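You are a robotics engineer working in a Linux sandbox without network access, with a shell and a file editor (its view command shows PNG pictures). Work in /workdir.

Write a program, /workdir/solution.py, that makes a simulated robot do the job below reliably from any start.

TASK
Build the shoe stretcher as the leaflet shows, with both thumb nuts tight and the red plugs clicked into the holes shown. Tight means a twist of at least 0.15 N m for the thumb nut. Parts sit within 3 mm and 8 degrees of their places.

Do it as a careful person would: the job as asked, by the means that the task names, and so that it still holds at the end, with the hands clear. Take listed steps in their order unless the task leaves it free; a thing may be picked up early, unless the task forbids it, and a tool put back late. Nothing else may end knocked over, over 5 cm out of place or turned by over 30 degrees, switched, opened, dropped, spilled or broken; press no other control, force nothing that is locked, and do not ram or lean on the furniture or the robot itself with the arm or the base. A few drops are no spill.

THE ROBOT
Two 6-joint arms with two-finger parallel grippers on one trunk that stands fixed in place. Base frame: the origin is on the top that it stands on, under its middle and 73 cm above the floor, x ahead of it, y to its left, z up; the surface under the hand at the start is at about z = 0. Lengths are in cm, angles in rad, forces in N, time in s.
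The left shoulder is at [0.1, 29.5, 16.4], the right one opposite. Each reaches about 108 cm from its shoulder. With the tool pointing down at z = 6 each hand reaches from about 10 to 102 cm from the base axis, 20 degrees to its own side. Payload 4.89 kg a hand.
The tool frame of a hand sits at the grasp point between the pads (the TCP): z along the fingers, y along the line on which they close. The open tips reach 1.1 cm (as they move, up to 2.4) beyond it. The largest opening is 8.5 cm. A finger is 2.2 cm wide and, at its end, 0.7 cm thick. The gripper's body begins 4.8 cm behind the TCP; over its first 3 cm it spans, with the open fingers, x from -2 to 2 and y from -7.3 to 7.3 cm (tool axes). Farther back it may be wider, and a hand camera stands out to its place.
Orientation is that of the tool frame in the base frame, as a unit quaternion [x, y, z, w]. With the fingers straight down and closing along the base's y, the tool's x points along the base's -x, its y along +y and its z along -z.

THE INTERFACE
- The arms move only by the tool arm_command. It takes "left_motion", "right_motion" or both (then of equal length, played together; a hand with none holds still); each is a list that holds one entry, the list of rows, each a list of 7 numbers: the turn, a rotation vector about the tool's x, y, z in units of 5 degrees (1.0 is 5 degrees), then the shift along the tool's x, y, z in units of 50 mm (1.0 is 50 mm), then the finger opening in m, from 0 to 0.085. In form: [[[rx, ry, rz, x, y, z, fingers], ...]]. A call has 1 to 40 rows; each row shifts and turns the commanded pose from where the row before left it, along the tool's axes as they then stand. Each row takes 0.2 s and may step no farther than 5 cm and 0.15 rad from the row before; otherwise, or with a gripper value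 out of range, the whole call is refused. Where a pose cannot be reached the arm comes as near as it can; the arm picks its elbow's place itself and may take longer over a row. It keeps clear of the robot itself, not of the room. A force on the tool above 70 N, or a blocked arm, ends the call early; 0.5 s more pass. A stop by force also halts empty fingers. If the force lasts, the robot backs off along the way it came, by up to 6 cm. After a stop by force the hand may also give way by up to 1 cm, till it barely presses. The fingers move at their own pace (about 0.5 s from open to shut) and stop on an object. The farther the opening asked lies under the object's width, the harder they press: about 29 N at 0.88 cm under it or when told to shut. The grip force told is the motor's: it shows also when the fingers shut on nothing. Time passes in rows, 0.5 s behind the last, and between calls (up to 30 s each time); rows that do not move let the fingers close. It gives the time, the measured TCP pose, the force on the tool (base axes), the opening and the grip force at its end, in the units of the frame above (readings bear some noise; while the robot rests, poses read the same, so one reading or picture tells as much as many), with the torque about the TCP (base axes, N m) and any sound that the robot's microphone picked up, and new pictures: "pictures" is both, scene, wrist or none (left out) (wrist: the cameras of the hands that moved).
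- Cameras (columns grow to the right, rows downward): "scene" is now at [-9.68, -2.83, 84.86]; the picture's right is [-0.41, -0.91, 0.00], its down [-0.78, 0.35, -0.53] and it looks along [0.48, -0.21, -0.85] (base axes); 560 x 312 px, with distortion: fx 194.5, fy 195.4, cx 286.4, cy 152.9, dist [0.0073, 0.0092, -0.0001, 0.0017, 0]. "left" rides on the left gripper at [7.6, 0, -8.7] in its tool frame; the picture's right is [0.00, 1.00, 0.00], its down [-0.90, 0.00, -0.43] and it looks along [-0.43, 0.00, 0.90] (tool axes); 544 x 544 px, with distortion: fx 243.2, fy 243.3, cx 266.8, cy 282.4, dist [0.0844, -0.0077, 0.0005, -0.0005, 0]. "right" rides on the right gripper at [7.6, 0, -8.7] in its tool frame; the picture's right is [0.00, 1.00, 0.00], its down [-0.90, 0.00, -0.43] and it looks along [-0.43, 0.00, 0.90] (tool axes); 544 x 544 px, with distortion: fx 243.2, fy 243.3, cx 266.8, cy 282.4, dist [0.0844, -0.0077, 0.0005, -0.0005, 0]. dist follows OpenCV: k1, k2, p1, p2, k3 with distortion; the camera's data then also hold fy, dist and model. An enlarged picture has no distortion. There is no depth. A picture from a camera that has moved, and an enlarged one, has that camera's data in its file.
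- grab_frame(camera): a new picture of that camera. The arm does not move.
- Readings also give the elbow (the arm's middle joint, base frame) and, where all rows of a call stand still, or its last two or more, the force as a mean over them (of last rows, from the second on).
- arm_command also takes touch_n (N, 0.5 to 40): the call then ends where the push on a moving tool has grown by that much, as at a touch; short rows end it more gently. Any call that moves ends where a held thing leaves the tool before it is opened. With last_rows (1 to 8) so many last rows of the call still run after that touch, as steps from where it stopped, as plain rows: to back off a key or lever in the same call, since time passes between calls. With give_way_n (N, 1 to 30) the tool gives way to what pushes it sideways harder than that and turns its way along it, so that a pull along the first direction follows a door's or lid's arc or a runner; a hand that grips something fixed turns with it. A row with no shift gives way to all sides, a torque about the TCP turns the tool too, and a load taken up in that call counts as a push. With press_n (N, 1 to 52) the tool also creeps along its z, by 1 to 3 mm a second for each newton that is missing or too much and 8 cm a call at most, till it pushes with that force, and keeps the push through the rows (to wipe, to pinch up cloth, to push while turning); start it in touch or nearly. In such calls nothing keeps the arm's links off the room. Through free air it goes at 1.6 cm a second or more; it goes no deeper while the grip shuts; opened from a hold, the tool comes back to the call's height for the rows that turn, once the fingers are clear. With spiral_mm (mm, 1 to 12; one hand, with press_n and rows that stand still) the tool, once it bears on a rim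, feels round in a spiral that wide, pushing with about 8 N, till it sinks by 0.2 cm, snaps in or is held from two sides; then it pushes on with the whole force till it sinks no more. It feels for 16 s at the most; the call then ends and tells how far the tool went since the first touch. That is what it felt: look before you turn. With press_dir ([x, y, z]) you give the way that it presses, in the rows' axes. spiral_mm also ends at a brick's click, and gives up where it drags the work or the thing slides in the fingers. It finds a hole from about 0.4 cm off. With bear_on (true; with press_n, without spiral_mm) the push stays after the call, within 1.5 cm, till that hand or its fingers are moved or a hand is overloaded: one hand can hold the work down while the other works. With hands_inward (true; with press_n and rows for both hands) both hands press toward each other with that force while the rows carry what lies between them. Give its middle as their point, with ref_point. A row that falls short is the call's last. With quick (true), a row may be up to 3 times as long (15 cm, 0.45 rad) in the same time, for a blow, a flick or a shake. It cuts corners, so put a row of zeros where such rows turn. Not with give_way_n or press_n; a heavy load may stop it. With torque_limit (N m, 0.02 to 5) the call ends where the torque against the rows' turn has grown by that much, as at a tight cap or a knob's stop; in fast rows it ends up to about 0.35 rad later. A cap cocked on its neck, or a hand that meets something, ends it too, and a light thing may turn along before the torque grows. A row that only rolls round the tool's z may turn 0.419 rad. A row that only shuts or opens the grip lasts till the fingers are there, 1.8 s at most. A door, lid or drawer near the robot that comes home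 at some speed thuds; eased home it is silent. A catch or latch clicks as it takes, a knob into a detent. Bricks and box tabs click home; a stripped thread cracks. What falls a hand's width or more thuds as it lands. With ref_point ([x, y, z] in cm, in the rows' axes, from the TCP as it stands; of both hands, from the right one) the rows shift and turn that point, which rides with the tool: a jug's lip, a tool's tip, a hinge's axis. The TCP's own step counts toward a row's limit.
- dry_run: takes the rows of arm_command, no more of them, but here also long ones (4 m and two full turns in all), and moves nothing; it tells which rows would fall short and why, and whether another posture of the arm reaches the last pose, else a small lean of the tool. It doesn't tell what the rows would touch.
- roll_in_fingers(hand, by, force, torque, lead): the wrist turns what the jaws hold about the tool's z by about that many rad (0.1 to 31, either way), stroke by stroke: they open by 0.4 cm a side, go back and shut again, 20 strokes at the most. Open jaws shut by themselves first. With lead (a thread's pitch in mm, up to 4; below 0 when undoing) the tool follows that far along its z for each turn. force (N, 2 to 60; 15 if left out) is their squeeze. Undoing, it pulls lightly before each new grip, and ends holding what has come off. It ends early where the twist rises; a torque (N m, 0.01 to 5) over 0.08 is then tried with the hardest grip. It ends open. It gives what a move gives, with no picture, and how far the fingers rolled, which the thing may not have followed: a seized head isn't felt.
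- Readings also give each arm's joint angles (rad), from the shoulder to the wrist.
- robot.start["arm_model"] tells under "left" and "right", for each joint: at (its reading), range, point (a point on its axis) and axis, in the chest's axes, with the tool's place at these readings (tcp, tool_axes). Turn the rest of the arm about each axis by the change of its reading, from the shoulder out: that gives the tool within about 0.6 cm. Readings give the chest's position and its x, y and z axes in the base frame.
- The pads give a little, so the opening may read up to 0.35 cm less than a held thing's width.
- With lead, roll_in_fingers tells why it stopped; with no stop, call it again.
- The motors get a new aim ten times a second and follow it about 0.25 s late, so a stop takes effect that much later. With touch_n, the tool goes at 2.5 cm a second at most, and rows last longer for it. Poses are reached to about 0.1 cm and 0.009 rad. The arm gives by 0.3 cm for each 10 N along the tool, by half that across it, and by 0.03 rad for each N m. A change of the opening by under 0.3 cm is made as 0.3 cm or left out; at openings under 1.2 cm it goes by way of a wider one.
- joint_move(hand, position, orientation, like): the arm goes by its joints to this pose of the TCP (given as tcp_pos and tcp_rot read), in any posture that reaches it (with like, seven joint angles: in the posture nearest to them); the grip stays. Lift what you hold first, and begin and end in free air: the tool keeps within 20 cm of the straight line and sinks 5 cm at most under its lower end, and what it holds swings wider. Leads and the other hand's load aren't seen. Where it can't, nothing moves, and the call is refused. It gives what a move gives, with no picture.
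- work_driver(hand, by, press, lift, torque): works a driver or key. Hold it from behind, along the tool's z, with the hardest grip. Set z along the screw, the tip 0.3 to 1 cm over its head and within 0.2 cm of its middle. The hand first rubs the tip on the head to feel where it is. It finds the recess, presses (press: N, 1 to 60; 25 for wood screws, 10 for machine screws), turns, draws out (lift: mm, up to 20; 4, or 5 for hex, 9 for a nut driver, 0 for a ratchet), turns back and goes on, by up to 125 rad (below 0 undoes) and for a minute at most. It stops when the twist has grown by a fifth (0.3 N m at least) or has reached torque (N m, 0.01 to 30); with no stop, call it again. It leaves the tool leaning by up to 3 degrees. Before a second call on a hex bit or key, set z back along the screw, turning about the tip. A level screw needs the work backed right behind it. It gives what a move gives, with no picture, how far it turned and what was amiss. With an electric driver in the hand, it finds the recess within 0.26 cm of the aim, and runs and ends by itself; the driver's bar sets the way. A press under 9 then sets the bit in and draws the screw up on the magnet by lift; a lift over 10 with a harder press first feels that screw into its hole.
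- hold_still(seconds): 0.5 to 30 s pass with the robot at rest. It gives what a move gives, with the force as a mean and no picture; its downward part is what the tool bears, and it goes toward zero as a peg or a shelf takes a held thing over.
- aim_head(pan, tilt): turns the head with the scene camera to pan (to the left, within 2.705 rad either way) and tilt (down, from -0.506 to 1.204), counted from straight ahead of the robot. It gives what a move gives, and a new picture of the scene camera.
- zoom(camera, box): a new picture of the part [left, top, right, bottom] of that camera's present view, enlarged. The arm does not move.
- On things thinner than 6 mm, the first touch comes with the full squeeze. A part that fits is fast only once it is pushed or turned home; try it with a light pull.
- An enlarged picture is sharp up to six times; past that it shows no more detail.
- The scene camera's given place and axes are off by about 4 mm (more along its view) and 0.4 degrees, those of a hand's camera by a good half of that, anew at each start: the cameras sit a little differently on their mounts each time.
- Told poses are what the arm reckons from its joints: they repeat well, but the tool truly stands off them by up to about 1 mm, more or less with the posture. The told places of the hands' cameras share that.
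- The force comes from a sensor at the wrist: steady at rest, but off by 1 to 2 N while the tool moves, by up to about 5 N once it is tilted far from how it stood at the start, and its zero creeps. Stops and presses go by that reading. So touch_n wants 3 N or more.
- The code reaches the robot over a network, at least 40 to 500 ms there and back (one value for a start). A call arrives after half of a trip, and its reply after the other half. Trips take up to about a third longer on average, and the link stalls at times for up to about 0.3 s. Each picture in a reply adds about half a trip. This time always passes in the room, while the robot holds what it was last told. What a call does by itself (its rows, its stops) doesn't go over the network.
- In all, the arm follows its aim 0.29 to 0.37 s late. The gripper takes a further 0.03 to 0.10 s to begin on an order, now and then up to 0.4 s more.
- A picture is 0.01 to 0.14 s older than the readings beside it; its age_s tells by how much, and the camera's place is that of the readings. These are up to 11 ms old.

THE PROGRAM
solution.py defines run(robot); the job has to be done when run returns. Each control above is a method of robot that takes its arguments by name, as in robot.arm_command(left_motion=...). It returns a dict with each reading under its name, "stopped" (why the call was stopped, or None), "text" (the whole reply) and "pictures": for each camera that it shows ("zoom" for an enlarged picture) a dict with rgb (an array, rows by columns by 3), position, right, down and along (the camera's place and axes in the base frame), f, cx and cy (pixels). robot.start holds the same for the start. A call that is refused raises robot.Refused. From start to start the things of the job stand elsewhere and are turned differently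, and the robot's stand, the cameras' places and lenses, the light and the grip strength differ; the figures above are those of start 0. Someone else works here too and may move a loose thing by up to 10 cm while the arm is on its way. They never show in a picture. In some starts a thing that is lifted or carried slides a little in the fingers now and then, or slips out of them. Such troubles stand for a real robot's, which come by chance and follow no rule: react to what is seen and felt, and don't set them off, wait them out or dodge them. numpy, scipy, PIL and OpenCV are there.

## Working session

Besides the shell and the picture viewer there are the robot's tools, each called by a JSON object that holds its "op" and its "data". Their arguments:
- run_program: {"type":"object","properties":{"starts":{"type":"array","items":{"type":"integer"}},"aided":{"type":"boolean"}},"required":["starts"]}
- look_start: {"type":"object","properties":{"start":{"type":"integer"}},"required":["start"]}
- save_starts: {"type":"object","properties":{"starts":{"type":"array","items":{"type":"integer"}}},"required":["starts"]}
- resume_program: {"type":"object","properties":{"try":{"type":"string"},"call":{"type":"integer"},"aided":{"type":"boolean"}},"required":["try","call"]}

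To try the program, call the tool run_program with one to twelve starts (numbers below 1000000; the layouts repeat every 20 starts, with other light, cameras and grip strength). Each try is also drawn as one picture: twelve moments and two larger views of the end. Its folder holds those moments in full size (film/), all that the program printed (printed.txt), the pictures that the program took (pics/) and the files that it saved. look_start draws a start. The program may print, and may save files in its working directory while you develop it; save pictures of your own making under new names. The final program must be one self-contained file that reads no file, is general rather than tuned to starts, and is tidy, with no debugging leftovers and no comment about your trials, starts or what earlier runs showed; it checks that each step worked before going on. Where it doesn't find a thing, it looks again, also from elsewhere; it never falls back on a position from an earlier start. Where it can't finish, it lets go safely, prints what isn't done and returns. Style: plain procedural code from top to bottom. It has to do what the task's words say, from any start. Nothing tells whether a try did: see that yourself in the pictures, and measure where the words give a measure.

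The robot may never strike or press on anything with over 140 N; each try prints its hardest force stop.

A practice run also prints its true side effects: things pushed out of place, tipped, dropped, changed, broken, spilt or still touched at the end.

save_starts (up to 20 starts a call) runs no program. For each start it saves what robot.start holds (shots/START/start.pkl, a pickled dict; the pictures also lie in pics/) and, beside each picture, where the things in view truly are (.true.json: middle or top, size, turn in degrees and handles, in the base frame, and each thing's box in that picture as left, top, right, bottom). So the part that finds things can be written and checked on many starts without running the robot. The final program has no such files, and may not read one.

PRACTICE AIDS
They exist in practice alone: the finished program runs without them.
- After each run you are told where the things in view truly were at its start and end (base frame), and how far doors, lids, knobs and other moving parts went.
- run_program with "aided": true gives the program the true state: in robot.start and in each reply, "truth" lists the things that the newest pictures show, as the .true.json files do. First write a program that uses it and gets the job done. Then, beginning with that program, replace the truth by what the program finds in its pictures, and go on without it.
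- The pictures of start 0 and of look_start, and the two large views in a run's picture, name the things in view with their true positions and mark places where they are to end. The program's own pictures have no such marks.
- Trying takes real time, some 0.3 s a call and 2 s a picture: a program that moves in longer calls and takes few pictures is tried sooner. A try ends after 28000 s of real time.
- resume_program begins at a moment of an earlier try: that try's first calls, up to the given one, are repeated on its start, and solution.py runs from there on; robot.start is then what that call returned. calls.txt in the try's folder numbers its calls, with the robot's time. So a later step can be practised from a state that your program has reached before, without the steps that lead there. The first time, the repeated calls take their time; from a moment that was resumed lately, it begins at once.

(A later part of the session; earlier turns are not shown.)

```bash
cd /workdir && ls && wc -l src/*.py && cat mk.sh && cat src/10_geometry.py src/20_models.py
```

```text
__pycache__
dev
mk.sh
pics
runs
shots
solution.py
src
start0
tmp
  189 src/10_geometry.py
   98 src/20_models.py
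  195 src/30_motion.py
  164 src/40_fitting.py
  126 src/50_search.py
  283 src/60_parts.py
  287 src/70_handling.py
  195 src/80_task.py
 1537 total
#!/bin/bash
# usage: mk.sh [extra files]  -> solution.py
cd /workdir; cat src/*.py "$@" > solution.py; python -m py_compile solution.py && wc -l solution.py
from contextlib import suppress
from functools import lru_cache
from itertools import islice, product
from types import SimpleNamespace as Record

import cv2
import numpy as np
from numpy.linalg import inv, norm
from scipy.optimize import least_squares
from scipy.spatial import ConvexHull
from scipy.spatial.transform import Rotation

# ---------------------------------------------------------------- poses

UP = np.array([0.0, 0.0, 1.0])
DOWN = np.diag([-1.0, 1.0, -1.0])


def turn(vector):
    return Rotation.from_rotvec(vector).as_matrix()


def turn_vector(matrix):
    return Rotation.from_matrix(matrix).as_rotvec()


def frame(position=(0, 0, 0), rotation=np.eye(3)):
    pose = np.eye(4)
    pose[:3, :3], pose[:3, 3] = rotation, position
    return pose


def flat(position, yaw=0.0):
    return frame(position, turn(UP * yaw))


def nudge(vector):
    """The pose that a six-vector (shift, rotation vector) stands for."""
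    return frame(vector[:3], turn(vector[3:]))


def six(pose):
    return np.r_[pose[:3, 3], turn_vector(pose[:3, :3])]


def shifted(pose, shift):
    return frame(pose[:3, 3] + shift, pose[:3, :3])


def above(pose, height):
    return shifted(pose, UP * height)


def at_height(pose, height):
    return above(pose, height - pose[2, 3])


def apply(pose, points):
    return np.asarray(points, float) @ pose[:3, :3].T + pose[:3, 3]


def unit(vectors):
    return vectors / np.maximum(norm(vectors, axis=-1, keepdims=True), 1e-9)


def wrap(angle):
    return (angle + np.pi) % (2 * np.pi) - np.pi


def yaw_of(pose):
    return np.arctan2(pose[1, 0], pose[0, 0])


def swing(a, b):
    """The smallest rotation vector that turns direction a into direction b."""
    axis = np.cross(a, b)
    return unit(axis) * np.arctan2(norm(axis), np.dot(a, b))


def gap(a, b):
    """Distance and angle between two poses."""
    return norm(a[:3, 3] - b[:3, 3]), norm(turn_vector(a[:3, :3].T @ b[:3, :3]))


# ---------------------------------------------------------------- shapes

def box(xs, ys, zs):
    return np.array([(x, y, z) for x in xs for y in ys for z in zs], float)


def around(points, margin):
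    points = np.reshape(points, (-1, 1, 3))
    return (points + np.vstack([np.eye(3), -np.eye(3)]) * margin).reshape(-1, 3)


def lathe(profile, centre=(0, 0, 0), along_x=False, sides=20):
    """Points of a round body; profile lists (height, radius)."""
    angles = np.arange(sides) * 2 * np.pi / sides
    points = np.array([(r * np.cos(a), r * np.sin(a), h) for h, r in profile for a in angles])
    return (points[:, [2, 0, 1]] if along_x else points) + centre


def cut(points, normal, level):
    """Points of that part of a convex body which lies beyond a plane."""
    points = points[ConvexHull(points).vertices]
    height = points @ normal - level
    kept, lost = height >= 0, height < 0
    share = height[kept, None] / (height[kept, None] - height[lost])
    crossings = points[kept, None] + (points[lost] - points[kept, None]) * share[..., None]
    return np.vstack([points[kept], crossings.reshape(-1, 3)])


def depth_in(planes, points):
    return -(points @ planes[:, :3].T + planes[:, 3]).max(axis=-1)


def hull_edges(hull, spacing):
    """Samples of a hull's edges: point, tangent, both face normals and length."""
    samples = []
    for i, corners in enumerate(hull.simplices):
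        for k, j in enumerate(hull.neighbors[i]):
            n1, n2 = hull.equations[i, :3], hull.equations[j, :3]
            if j > i and n1 @ n2 < 0.99995:
                a, b = hull.points[np.delete(corners, k)]
                length = norm(b - a)
                count = max(1, round(length / spacing))
                samples += [(*(a + (b - a) * (s + 0.5) / count), *((b - a) / length), *n1, *n2,
                             length / count) for s in range(count)]
    return np.array(samples)


def hull_skin(hull, count):
    """Evenly spread points on a hull, with their normals."""
    corners = hull.points[hull.simplices]
    area = norm(np.cross(corners[:, 1] - corners[:, 0], corners[:, 2] - corners[:, 0]), axis=1)
    chosen = np.searchsorted(np.cumsum(area), (np.arange(count) + 0.5) / count * area.sum())
    mix = np.random.default_rng(0).dirichlet([1, 1, 1], count)
    return np.einsum("nk,nkd->nd", mix, corners[chosen]), hull.equations[chosen, :3]


def shape(solids, holes=(), spacing=0.25):
    """A model made of convex solids (points, colour, weight of its edges) and holes (centre, radius, axis z)."""
    hulls = [ConvexHull(points) for points, _, _ in solids]
    planes = [np.unique(hull.equations.round(5), axis=0) for hull in hulls]
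    edges, skin = [], []
    for index, (hull, (_, colour, weight)) in enumerate(zip(hulls, solids)):
        rim = hull_edges(hull, spacing)
        spots, normals = hull_skin(hull, int(hull.area * 3) + 8)
        for other in planes[:index] + planes[index + 1:]:
            point, n1, n2 = rim[:, 0:3], rim[:, 6:9], rim[:, 9:12]
            rim = rim[np.maximum(depth_in(other, point + 0.06 * n1 - 0.02 * n2),
                                 depth_in(other, point + 0.06 * n2 - 0.02 * n1)) < 0]
            free = depth_in(other, spots + 0.03 * normals) < 0
            spots, normals = spots[free], normals[free]
        rim[:, 12] *= weight / spacing
        edges.append(np.column_stack([rim, np.zeros(len(rim))]))
        skin.append(np.column_stack([spots, normals, np.full(len(spots), colour)]))
    skin = np.vstack(skin)
    for centre, radius, side in holes:
        angles = np.arange(16) * np.pi / 8
        edges.append([(*(centre + radius * np.array([np.cos(a), np.sin(a), 0])), -np.sin(a), np.cos(a), 0,
                       *UP * side, *UP * side, 2, 1) for a in angles])
        skin = skin[norm(skin[:, :3] - centre, axis=1) > radius + 0.1]
    edges = np.vstack(edges)
    pieces = [hull.points[hull.vertices] for hull in hulls]
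    corners = np.vstack(pieces)
    n1, n2 = edges[:, 6:9], edges[:, 9:12]
    return Record(planes=planes, pieces=pieces, corners=corners, middle=(corners.min(0) + corners.max(0)) / 2,
                  point=edges[:, 0:3], tangent=edges[:, 3:6], n1=n1, n2=n2, weight=edges[:, 12],
                  is_hole=edges[:, 13] > 0, sharp=((n1 * n2).sum(1) < 0.8) | (edges[:, 13] > 0),
                  skin=skin[:, :3], skin_normal=skin[:, 3:6], colour=skin[:, 6].astype(int),
                  solids=list(solids), holes=list(holes))


def obstacle(pieces):
    """A model that only takes up room."""
    return Record(pieces=pieces, planes=[np.unique(ConvexHull(points).equations.round(5), axis=0) for points in pieces])


def hidden(points, eye, model, margin=-0.02):
    """Which points the model, grown by margin, hides from the eye (all in the model's frame)."""
    result = np.zeros(len(points), bool)
    for planes in model.planes:
        start = points @ planes[:, :3].T + planes[:, 3] - margin
        rate = planes[:, :3] @ eye + planes[:, 3] - margin - start
        cross = -start / np.where(np.abs(rate) < 1e-9, 1e-9, rate)
        result |= (np.where(rate < 0, cross, 0).max(1).clip(0) < np.where(rate >= 0, cross, 1).min(1).clip(max=1))
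    return result


# ---------------------------------------------------------------- the parts (cm)

BLUE, WOOD, BRASS, GREY, RED = range(5)
BOARD_TOP = 1.0
STUD_Y, STUD_TOP = 2.1, 5.9
HEEL_PIN_X, HEEL_PIN_TOP = -9.2, 4.4
KNOB = np.array([-16.3, 0, 1.56])
SEAT = 0.38
HUMP, TOE_TOP, PLATE_THICK = 4.2, 2.6, 0.3
PLUG_HOLES = [(5.8, 0.5), (8.4, 0.0), (10.9, -0.6)]
PLUG_PIN = 0.9


def spindle_model():
    """Origin between the studs at foot level, x toward the toe."""
    solids = []
    for side in (1, -1):
        solids += [(lathe([(0.3, 0.29), (5.75, 0.3), (STUD_TOP, 0.2)], (0, side * STUD_Y, 0)), GREY, 1),
                   (lathe([(0.3, 0.3), (0.82, 0.3), (1.07, 0.15)], (7, side * 2, 0)), GREY, 1)]
    return shape(solids + [
        (lathe([(2.5, 0.35), (4.2, 0.35), (HEEL_PIN_TOP, 0.23)], (HEEL_PIN_X, 0, 0)), GREY, 1),
        (box((-1.36, 1.36), (-3.09, 3.09), (0, 0.3)), GREY, 1),
        (box((6.13, 7.89), (-2.8, 2.8), (0, 0.3)), GREY, 1),
        (box((-7.62, 6.13), (-0.45, 0.45), (0, 0.3)), GREY, 1),
        (box((-10.79, -7.62), (-0.59, 0.59), (0, 2.5)), GREY, 1),
        (box((6.23, 9.17), (-0.39, 0.39), (0.49, 2.27)), BRASS, 1),
        (lathe([(-14.48, 0.36), (6.23, 0.36)], (0, 0, KNOB[2]), True), GREY, 0.3),
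        (lathe([(-18.25, 0.94), (-17.56, 1.55), (-15.06, 1.4), (-14.48, 0.5)], (0, 0, KNOB[2]), True), GREY, 0.5)])


def half_model(side):
    """Origin at the foot of the stud hole, x toward the toe; side is 1 for the left half, -1 for the right."""
    def loft(sections):
        points = []
        for x, outer, top in sections:
            wide, tall = min(1, (outer + 1.6) / 2), min(1, top / TOE_TOP)
            points += [(x, side * y, z) for y, z in [
                (-1.6, 0), (-1.6, top - 0.1), (-1.5, top), (outer - 0.55 * wide, top),
                (outer - 0.17 * wide, top - 0.42 * tall), (outer, top - 1.21 * tall), (outer, 0.89 * tall),
                (outer - 0.23 * wide, 0)]]
        return np.array(points), WOOD, 0.5

    rear = loft([(-2, 1.47, 4), (-1.6, 1.52, HUMP), (2.03, 2.03, HUMP), (4.43, 2.3, TOE_TOP)])
    toe = loft([(4.43, 2.3, TOE_TOP), (6.78, 2.32, TOE_TOP), (9.11, 1.99, TOE_TOP), (11.31, 1.21, TOE_TOP),
                (12.65, 0.32, 2.31), (13.49, -0.69, 1.54)])
    return shape([rear, toe], [((0, 0, HUMP), 0.35, 1)] + [((x, side * y, TOE_TOP), 0.29, 1) for x, y in PLUG_HOLES])


def heel_model():
    """Origin at the foot of the hole, x toward the flat face."""
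    points = list(lathe([(4.1, 0.42)], sides=8))
    for z, r, front in [(0, 2.4, 2.1), (0.42, 2.6, 2.39), (2.22, 2.6, 2.39), (3.32, 2.46, 2.22), (3.9, 2.19, 2.02)]:
        points += [(-0.2 - r * np.sin(a), r * np.cos(a), z) for a in np.linspace(0, np.pi, 13)]
        points += [(x, side * y, z) for x, y in [(front - 0.2, r), (front, r - 0.2)] for side in (1, -1)]
    pieces = [cut(np.array(points), normal, level) for normal, level in [(UP, 2.2), ([0, 1, 0], 0.7), ([0, -1, 0], 0.7)]]
    return shape([(piece, WOOD, 0.5) for piece in pieces], [((0, 0, 4.1), 0.4, 1)])


def plate_model():
    ends = np.vstack([lathe([(0, 1.4), (PLATE_THICK, 1.4)], (0, side * 1.94, 0)) for side in (1, -1)])
    return shape([(ends, BRASS, 1)], [((0, side * STUD_Y, PLATE_THICK), 0.37, 1) for side in (1, -1)])


def nut_model():
    return shape([(lathe([(0.44, 1.16), (1.4, 1.16)], sides=36), GREY, 1), (lathe([(0, 0.65), (0.44, 0.65)]), GREY, 1)],
                 [((0, 0, 1.4), 0.33, 1)])


def plug_model():
    """Origin under the head."""
    return shape([(lathe([(0, 0.85), (0.73, 0.85), (1.12, 0.66), (1.34, 0.31)], sides=28), RED, 1),
                  (lathe([(-PLUG_PIN, 0.25), (0, 0.25)]), RED, 0.2)])


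MODELS = {"spindle": spindle_model(), "left half": half_model(1), "right half": half_model(-1), "heel": heel_model(),
          "plate": plate_model(), "nut": nut_model(), "plug": plug_model(),
          "block": shape([(box((-7, 7), (-2.5, 2.5), (0, 1.8)), WOOD, 1)])}
LEAFLET = obstacle([np.array([(x, y, z) for x, z in [(0, 0), (15.3, 26.5), (19.3, 0)] for y in (-21.5, 21.5)])])
DRAWING = np.array([4.0, -15.0, 7.0])


def tip_reach(opening):
    """How far the fingertips stand beyond the TCP."""
    return np.interp(opening, [0, 2, 3.5, 5, 6.5, 8.5], [2.41, 2.44, 2.32, 2.14, 1.82, 1.12])


@lru_cache(maxsize=200)
def gripper_model(opening, with_camera=False):
    """Palm, pads and links of a gripper, in the tool frame."""
    tip, inner = tip_reach(opening), opening / 2
    solids = [box((-3.8, 3.8), (-4.5, 4.5), (-16, -7.5)), box((-1.6, 1.6), (-4.5, 4.5), (-7.5, -5.2))]
    for mirror in ([1, 1, 1], [1, -1, 1]):
        solids.append(box((-1.1, 1.1), (inner, inner + 0.72), (tip - 3.8, tip)) * mirror)
        solids.append(np.vstack([box((-0.9, 0.9), (inner + 0.3, inner + 1.3), [tip - 0.8]),
                                 box((-1.4, 1.4), (inner + 0.3, inner + 2.8), [tip - 4.4]),
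                                 box((-2, 2), (0.3 + inner / 2, 4.8 + inner / 2), [-5.5])]) * mirror)
    return obstacle(solids + [box((4, 10.5), (-3, 3), (-12, -7))] * with_camera)
```

```bash
cd /workdir && cat src/30_motion.py src/40_fitting.py
```

```text
# ---------------------------------------------------------------- moving

HANDS = ("left", "right")
SIDE = {"left": 1, "right": -1}
TRAVEL_HEIGHT = 12.3
job = Record()


class Trouble(Exception):
    """A step did not go as planned."""


class Unreachable(Trouble):
    """The hand that was asked cannot get there."""


def other(hand):
    return HANDS[hand == "left"]


def tool(hand):
    return frame(job.reading[hand + "_tcp_pos"], Rotation.from_quat(job.reading[hand + "_tcp_rot"]).as_matrix())


def width(hand):
    return job.reading[hand + "_grip_width"]


def pointing_down(position, yaw=0.0, pitch=0.0):
    """A tool pose; at yaw 0 the camera is on the robot's side, and pitch swings the fingers away from it."""
    return frame(position, turn(UP * yaw) @ turn([0, -pitch, 0]) @ DOWN)


def easy_yaw(hand, position):
    """The tool yaw at which the wrist stands in the middle of its range."""
    offset = np.asarray(position)[:2] - job.arm_base[hand]
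    return np.arctan2(offset[1], offset[0]) + SIDE[hand] * np.arcsin(min(1, 13.4 / norm(offset)))


def lean_and_yaw(hand, pose):
    """A tool pose's lean from the vertical, and its yaw counted from the easy one."""
    lean = swing(UP, -pose[:3, 2])
    return lean, wrap(yaw_of(turn(-lean) @ pose[:3, :3] @ DOWN) - easy_yaw(hand, pose[:3, 3]))


def path(hand, goals, step, twist=0.135):
    """Tool poses in even steps through the goals, turning the way that the wrist allows."""
    poses = [tool(hand)]
    for goal in goals:
        start = poses[-1]
        (lean, yaw), (end_lean, end_yaw) = lean_and_yaw(hand, start), lean_and_yaw(hand, goal)
        yaw += easy_yaw(hand, start[:3, 3])
        end_yaw += easy_yaw(hand, goal[:3, 3])
        if gap(start, goal)[0] < 15 and gap(start, goal)[1] < 0.2:
            end_yaw = yaw + wrap(end_yaw - yaw)
        count = int(max(gap(start, goal)[0] / step, np.hypot(norm(end_lean - lean), end_yaw - yaw) / twist)) + 1
        poses += [frame(start[:3, 3] + (goal[:3, 3] - start[:3, 3]) * share,
                        turn(lean + (end_lean - lean) * share) @ turn(UP * (yaw + (end_yaw - yaw) * share)) @ DOWN)
                  for share in np.arange(1, count + 1) / count]
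    return poses


def rows_along(hand, poses):
    steps = [six(inv(a) @ b) for a, b in zip(poses, poses[1:])]
    return [[*map(float, step[3:] / np.radians(5)), *map(float, step[:3] / 5), float(job.opening[hand]) / 100]
            for step in steps]


def command(hand, rows, **options):
    """Plays rows on one arm; returns why it was stopped, if it was."""
    for first in range(0, len(rows), 40):
        job.reading = job.robot.arm_command(**{hand + "_motion": [rows[first:first + 40]]}, **options)
        if job.reading["stopped"]:
            break
    check_loads()
    return job.reading["stopped"]


def still_rows(hand, count):
    return rows_along(hand, [np.eye(4)] * (count + 1))


def move(hand, *goals, step=4.0, **options):
    return command(hand, rows_along(hand, path(hand, goals, step)) + still_rows(hand, 2), **options)


def settle(hand, goal, step=4.0, within=0.11):
    """Moves to a pose in free air and corrects what the arm is off by."""
    for _ in range(3):
        if move(hand, goal, step=step):
            raise Trouble(f"the {hand} arm was stopped: {job.reading['stopped']}")
        distance, angle = gap(tool(hand), goal)
        if distance < within and angle < within / 11:
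            return
    if distance > 0.3 + within or angle > 0.05:
        raise Trouble(f"the {hand} arm falls short")


def creep(hand, shift):
    """Shifts the tool across its axis by less than the arm's smallest step: slightly turned out, straight back."""
    x, y, _ = shift @ tool(hand)[:3, :3]
    angle = min(np.hypot(x, y) / 0.8, 0.14)
    out, turned = frame(0.8 * unit(np.array([y, -x, 0]))), flat([0, 0, 0], angle)
    aside = turned @ out @ inv(turned)
    command(hand, rows_along(hand, [np.eye(4), turned, turned @ out, aside, aside @ inv(out)]) + still_rows(hand, 3))


def slide(hand, shift, step, **options):
    """Moves the tool along a straight line from where it is."""
    count = int(norm(shift) / step - 1e-6) + 1
    poses = [shifted(tool(hand), shift * k / count) for k in range(count + 1)]
    return command(hand, rows_along(hand, poses) + still_rows(hand, 2), **options)


def set_fingers(hand, opening):
    job.opening[hand] = float(np.clip(opening, 0, 8.5))
    command(hand, still_rows(hand, 1))


def lift(hand):
    if tool(hand)[2, 3] < TRAVEL_HEIGHT - 0.5:
        slide(hand, UP * (TRAVEL_HEIGHT - tool(hand)[2, 3]), 1.5)


def sink(hand, depth):
    """Lowers the tool by up to depth, until something holds it up for good."""
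    goal = tool(hand)[2, 3] - depth
    while (start := tool(hand)[2, 3]) > goal + 0.05:
        if not slide(hand, UP * (goal - start), 0.15, touch_n=4) or start - tool(hand)[2, 3] < 0.3:
            return


def route(start, goal):
    """Way points up, across and down."""
    if norm(start[:2, 3] - goal[:2, 3]) < 1.5 and gap(start, goal)[1] < 0.2:
        return [goal]
    return [at_height(start, max(TRAVEL_HEIGHT, start[2, 3])), at_height(goal, max(TRAVEL_HEIGHT, goal[2, 3])), goal]


def travel(hand, goal):
    if move(hand, *route(tool(hand), goal), step=2.5 if job.load[hand] else 4.0):
        raise Trouble(f"the {hand} arm was stopped: {job.reading['stopped']}")
    if gap(tool(hand), goal)[0] > 0.4:
        settle(hand, goal, within=0.4)


def lower(hand, goal):
    """Travels to a pose among the things, feeling its way on the last stretch."""
    travel(hand, at_height(goal, max(TRAVEL_HEIGHT, goal[2, 3])))
    if move(hand, goal, step=0.5, touch_n=8):
        raise Trouble(f"the {hand} hand met something on its way down")


def rest_pose(hand):
    return pointing_down([38, SIDE[hand] * 52, 28])


def park(hand):
    if gap(tool(hand), rest_pose(hand))[0] > 3:
        travel(hand, rest_pose(hand))


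def arm_outline(hand, pose, opening):
    """Outer points of the gripper, the camera and, with a margin, the wrist."""
    wrist = apply(pose, [0, 0, -24])
    outward = turn(UP * easy_yaw(hand, wrist))[:, 1]
    bend = wrist - 10 * unit(np.cross(pose[:3, 2], outward))
    return np.vstack([apply(pose, np.vstack(gripper_model(opening, True).pieces)),
                      around([wrist, bend, bend + 13 * SIDE[hand] * outward], 9)])


def floor_gap(points):
    on_board = (np.abs(apply(inv(job.board), points)[:, :2]) < job.board_size + 0.5).all(1)
    return (points[:, 2] - BOARD_TOP * on_board).min()


def keeps_clear(hand, pose):
    """Whether the hand at that pose stays off the leaflet and the table."""
    points = arm_outline(hand, pose, 5.0)
    return floor_gap(points) > -0.5 and depth_in(LEAFLET.planes[0], apply(inv(job.leaflet), points)).max() < -1.5


def can_reach(hand, *poses):
    """Whether the hand can travel to the poses, one after the other."""
    goals, start = [], tool(hand)
    for pose in poses:
        goals += route(start, pose)
        start = pose
    if any(abs(lean_and_yaw(hand, pose)[1]) > 2.9 for pose in poses):
        return False
    if not all(keeps_clear(hand, pose) for pose in path(hand, goals, 8, 0.4)[1:]):
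        return False
    rows = rows_along(hand, path(hand, goals, 60, 1.0))
    return "fall short" not in job.robot.dry_run(**{hand + "_motion": [rows]})["text"]

# ---------------------------------------------------------------- fitting models to pictures

def told_camera(picture):
    axes = np.column_stack([picture["right"], picture["down"], picture["along"]])
    return frame(picture["position"], Rotation.from_matrix(axes).as_matrix())


def camera(view):
    return view.told @ job.camera_error[view.hand]


def project(view, points):
    seen = apply(inv(camera(view)), points)
    return seen[..., :2] / np.maximum(seen[..., 2:], 0.1) * view.f + view.centre


def sample(image, pixels):
    grid = np.asarray(pixels, np.float32).reshape(len(pixels), -1, 2)
    values = cv2.remap(image, grid[..., 0], grid[..., 1], cv2.INTER_LINEAR, borderMode=cv2.BORDER_REPLICATE)
    return values.reshape(np.shape(pixels)[:-1] + image.shape[2:])


def photograph(hand, points=None):
    """An enlarged picture from a hand's camera that takes in the points, or all that it sees."""
    lens = job.robot.start["pictures"][hand]
    size = np.array(lens["rgb"].shape[1::-1])
    middle, half = size / 2, size.min() / 2
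    if points is not None:
        seen = apply(inv(tool(hand) @ job.mount[hand]), points)
        rays = seen[:, :2] / np.maximum(seen[:, 2:], 1)
        stretch = 1 + lens["dist"][0] * np.minimum((rays ** 2).sum(1, keepdims=True), 2)
        pixels = np.clip(rays * stretch * lens["f"] + [lens["cx"], lens["cy"]], 0, size)
        half = np.clip(np.ptp(pixels, axis=0).max() / 2, 46, half)
        middle = np.clip((pixels.min(0) + pixels.max(0)) / 2, half, size - half)
    picture = job.robot.zoom(camera=hand, box=[int(v) for v in (*(middle - half), *(middle + half))])["pictures"]["zoom"]
    return make_view(hand, picture, tool(hand), width(hand))


def make_view(hand, picture, tool_pose, opening):
    return Record(hand=hand, told=told_camera(picture), tool=tool_pose, gripper=gripper_model(opening),
                  f=picture["f"], centre=np.array([picture["cx"], picture["cy"]]), rgb=picture["rgb"],
                  soft=cv2.GaussianBlur(np.sqrt(picture["rgb"].astype(np.float32)), (0, 0), 0.9))


def facing(hand, target, distance, yaw=0.0, slant=0.0, pitch=0.0):
    """The tool pose at which the camera sees the target from that far, along a line slanted from the vertical."""
    pose = pointing_down([0, 0, 0], yaw, pitch)
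    sight = turn(UP * yaw) @ [np.sin(slant), 0, -np.cos(slant)]
    return shifted(pose, target - distance * sight - apply(pose, job.mount[hand][:3, 3]))


def in_sight(view, points, blockers=()):
    """Which points lie in the picture and are hidden neither by the gripper nor by the blockers (model, pose)."""
    pixels, eye = project(view, points), camera(view)[:3, 3]
    clear = ((pixels > 6) & (pixels < np.array(view.rgb.shape[1::-1]) - 7)).all(1)
    for model, pose in [(view.gripper, view.tool), *blockers]:
        back = inv(pose)
        clear[clear] = ~hidden(apply(back, points[clear]), apply(back, eye), model, 0.08)
    return clear


def visible_edges(view, model, pose, blockers):
    eye = apply(inv(pose), camera(view)[:3, 3])
    first, second = ((eye - model.point) * model.n1).sum(1), ((eye - model.point) * model.n2).sum(1)
    chosen = np.flatnonzero((first * second < 0) | (model.sharp & (first > 0) & (second > 0)))
    chosen = chosen[~hidden(model.point[chosen], eye, model)]
    return chosen[in_sight(view, apply(pose, model.point[chosen]), blockers)]


def scan_edges(view, model, pose, chosen, reach, pivot):
    """The picture's contrast along a line across each chosen edge, and how the edge moves with the pose."""
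    eye = camera(view)
    points = apply(pose, model.point[chosen])
    pixels = project(view, points)
    pixel = (points - eye[:3, 3]) @ eye[:3, 2] / view.f
    along = project(view, points + 0.01 * model.tangent[chosen] @ pose[:3, :3].T) - pixels
    weight = model.weight[chosen] * norm(along, axis=1) * pixel / 0.01
    along = unit(along)
    across = along[:, ::-1] * [1, -1]
    span = int(np.clip(reach / np.median(pixel), 3, 60))
    steps = np.arange(-span - 1, span + 2)
    profile = sum(sample(view.soft, (pixels + along * k)[:, None] + across[:, None] * steps[:, None])
                  for k in (-1.5, 0, 1.5)) / 3
    direction = across @ eye[:3, :2].T - (across * (pixels - view.centre)).sum(1, keepdims=True) / view.f * eye[:3, 2]
    direction = direction @ pivot[:3, :3]
    return Record(contrast=norm(profile[:, 2:] - profile[:, :-2], axis=2), span=span, pixel=pixel, weight=weight,
                  slopes=np.hstack([direction, np.cross(apply(inv(pivot), points), direction)]))


def best_guess(scans, limits):
    """Of many small changes of the pose, the one that puts the edges on most contrast."""
    changes = np.vstack([np.zeros(6), np.random.default_rng(0).normal(size=(1500, 6)) * limits / 2])
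    score = 0
    for scan in scans:
        contrast = cv2.GaussianBlur(scan.contrast.clip(max=1.2), (0, 1), max(0.5, 0.04 / np.median(scan.pixel)))
        steps = (changes @ scan.slopes.T / scan.pixel).round().astype(int).clip(-scan.span, scan.span)
        score += contrast[np.arange(len(contrast)), steps + scan.span] @ scan.weight
    return changes[score.argmax()]


def nearest_edges(scan):
    """How far each edge lies from the likeliest peak of contrast, and how far that peak is to be trusted."""
    before, here, after = scan.contrast[:, :-2], scan.contrast[:, 1:-1], scan.contrast[:, 2:]
    steps, peaks = np.arange(1 - scan.span, scan.span), (here >= before) & (here >= after)
    best = np.arange(len(here)), (np.sqrt(here) * peaks * np.exp(-(steps / scan.span) ** 2)).argmax(1)
    before, here, after = before[best], here[best], after[best]
    between = np.clip((before - after) / np.minimum(2 * (before + after) - 4 * here, -1e-6), -0.5, 0.5)
    return (steps[best[1]] + between) * scan.pixel, np.clip(here - 0.3, 0, 1) * peaks[best]


def least_change(scans, reach, firmness, pull):
    """The change of the pose that lays the edges on their peaks, and the share of them that it brings there."""
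    offset, trust = np.hstack([nearest_edges(scan) for scan in scans])
    slopes, weight, pixel = (np.concatenate([vars(scan)[key] for scan in scans]) for key in ("slopes", "weight", "pixel"))
    change = np.zeros(6)
    for _ in range(5):
        vote = weight * trust / (0.06 * (1 + ((offset - slopes @ change) / (0.35 * reach + 0.2 * pixel)) ** 2)) ** 2
        change = np.linalg.solve(slopes.T @ (slopes * vote[:, None]) + np.diag(firmness),
                                 slopes.T @ (vote * offset) + firmness * pull)
    match = np.exp(-((offset - slopes @ change) / (0.05 + 0.5 * pixel)) ** 2)
    return change, (weight * trust * match).sum() / max(weight.sum(), 10)


def fit(model, expected, views, spread, blockers=(), reach=0.6, pivot=None):
    """Moves a pose, by about reach at most, until the model's edges lie on those of the pictures.

    spread tells how far it is likely to be from the expected pose, along and about the pivot's axes.
    Returns the pose and the share of its visible edges that were found in place.
    """
    pivot = flat(apply(expected, model.middle)) if pivot is None else pivot
    pose, spread, size = expected, np.array(spread, float), norm(model.corners - model.middle, axis=1).max()
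    stages = [(True, radius) for radius in (reach, reach / 2.5) if radius > 0.2]
    for coarse, radius in stages + [(False, min(reach, radius)) for radius in (0.25, 0.15, 0.1)]:
        chosen = [(view, visible_edges(view, model, pose, blockers)) for view in views]
        scans = [scan_edges(view, model, pose, edges, radius * (1.3 if coarse else 1), pivot)
                 for view, edges in chosen if len(edges) > 5]
        if not scans:
            return pose, 0.0
        if coarse:
            change = best_guess(scans, np.minimum(2 * spread, np.repeat([radius, 0.7 * radius / size], 3)))
        else:
            change, share = least_change(scans, radius, spread ** -2, six(inv(pivot) @ expected @ inv(pose) @ pivot))
        pose = pivot @ nudge(change) @ inv(pivot) @ pose
    return pose, share


def calibrate(hand, sightings):
    """Finds how the camera really sits on the hand from (view, pose) sightings of one thing at rest."""
    start = sightings[0][1]

    def misfit(unknowns):
        error, true = nudge(unknowns[:6]), start @ nudge(unknowns[6:])
        terms = [unknowns[:6] / [0.3, 0.3, 0.3, 0.004, 0.004, 0.004], [(true[2, 3] - BOARD_TOP) / 0.08]]
        for view, pose in sightings:
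            pose = view.told @ error @ inv(camera(view)) @ pose
            off = apply(pose, [0, 0, 3]) - apply(true, [0, 0, 3])
            sight = unit(pose[:3, 3] - view.told[:3, 3])
            terms += [(off - 0.5 * sight * (off @ sight)) / 0.04, six(inv(true) @ pose)[3:] / 0.005]
        return np.concatenate(terms)

    result = least_squares(misfit, np.zeros(12), loss="soft_l1", f_scale=2)
    job.camera_error[hand] = nudge(result.x[:6])
    return start @ nudge(result.x[6:]), np.abs(result.fun).max()
```

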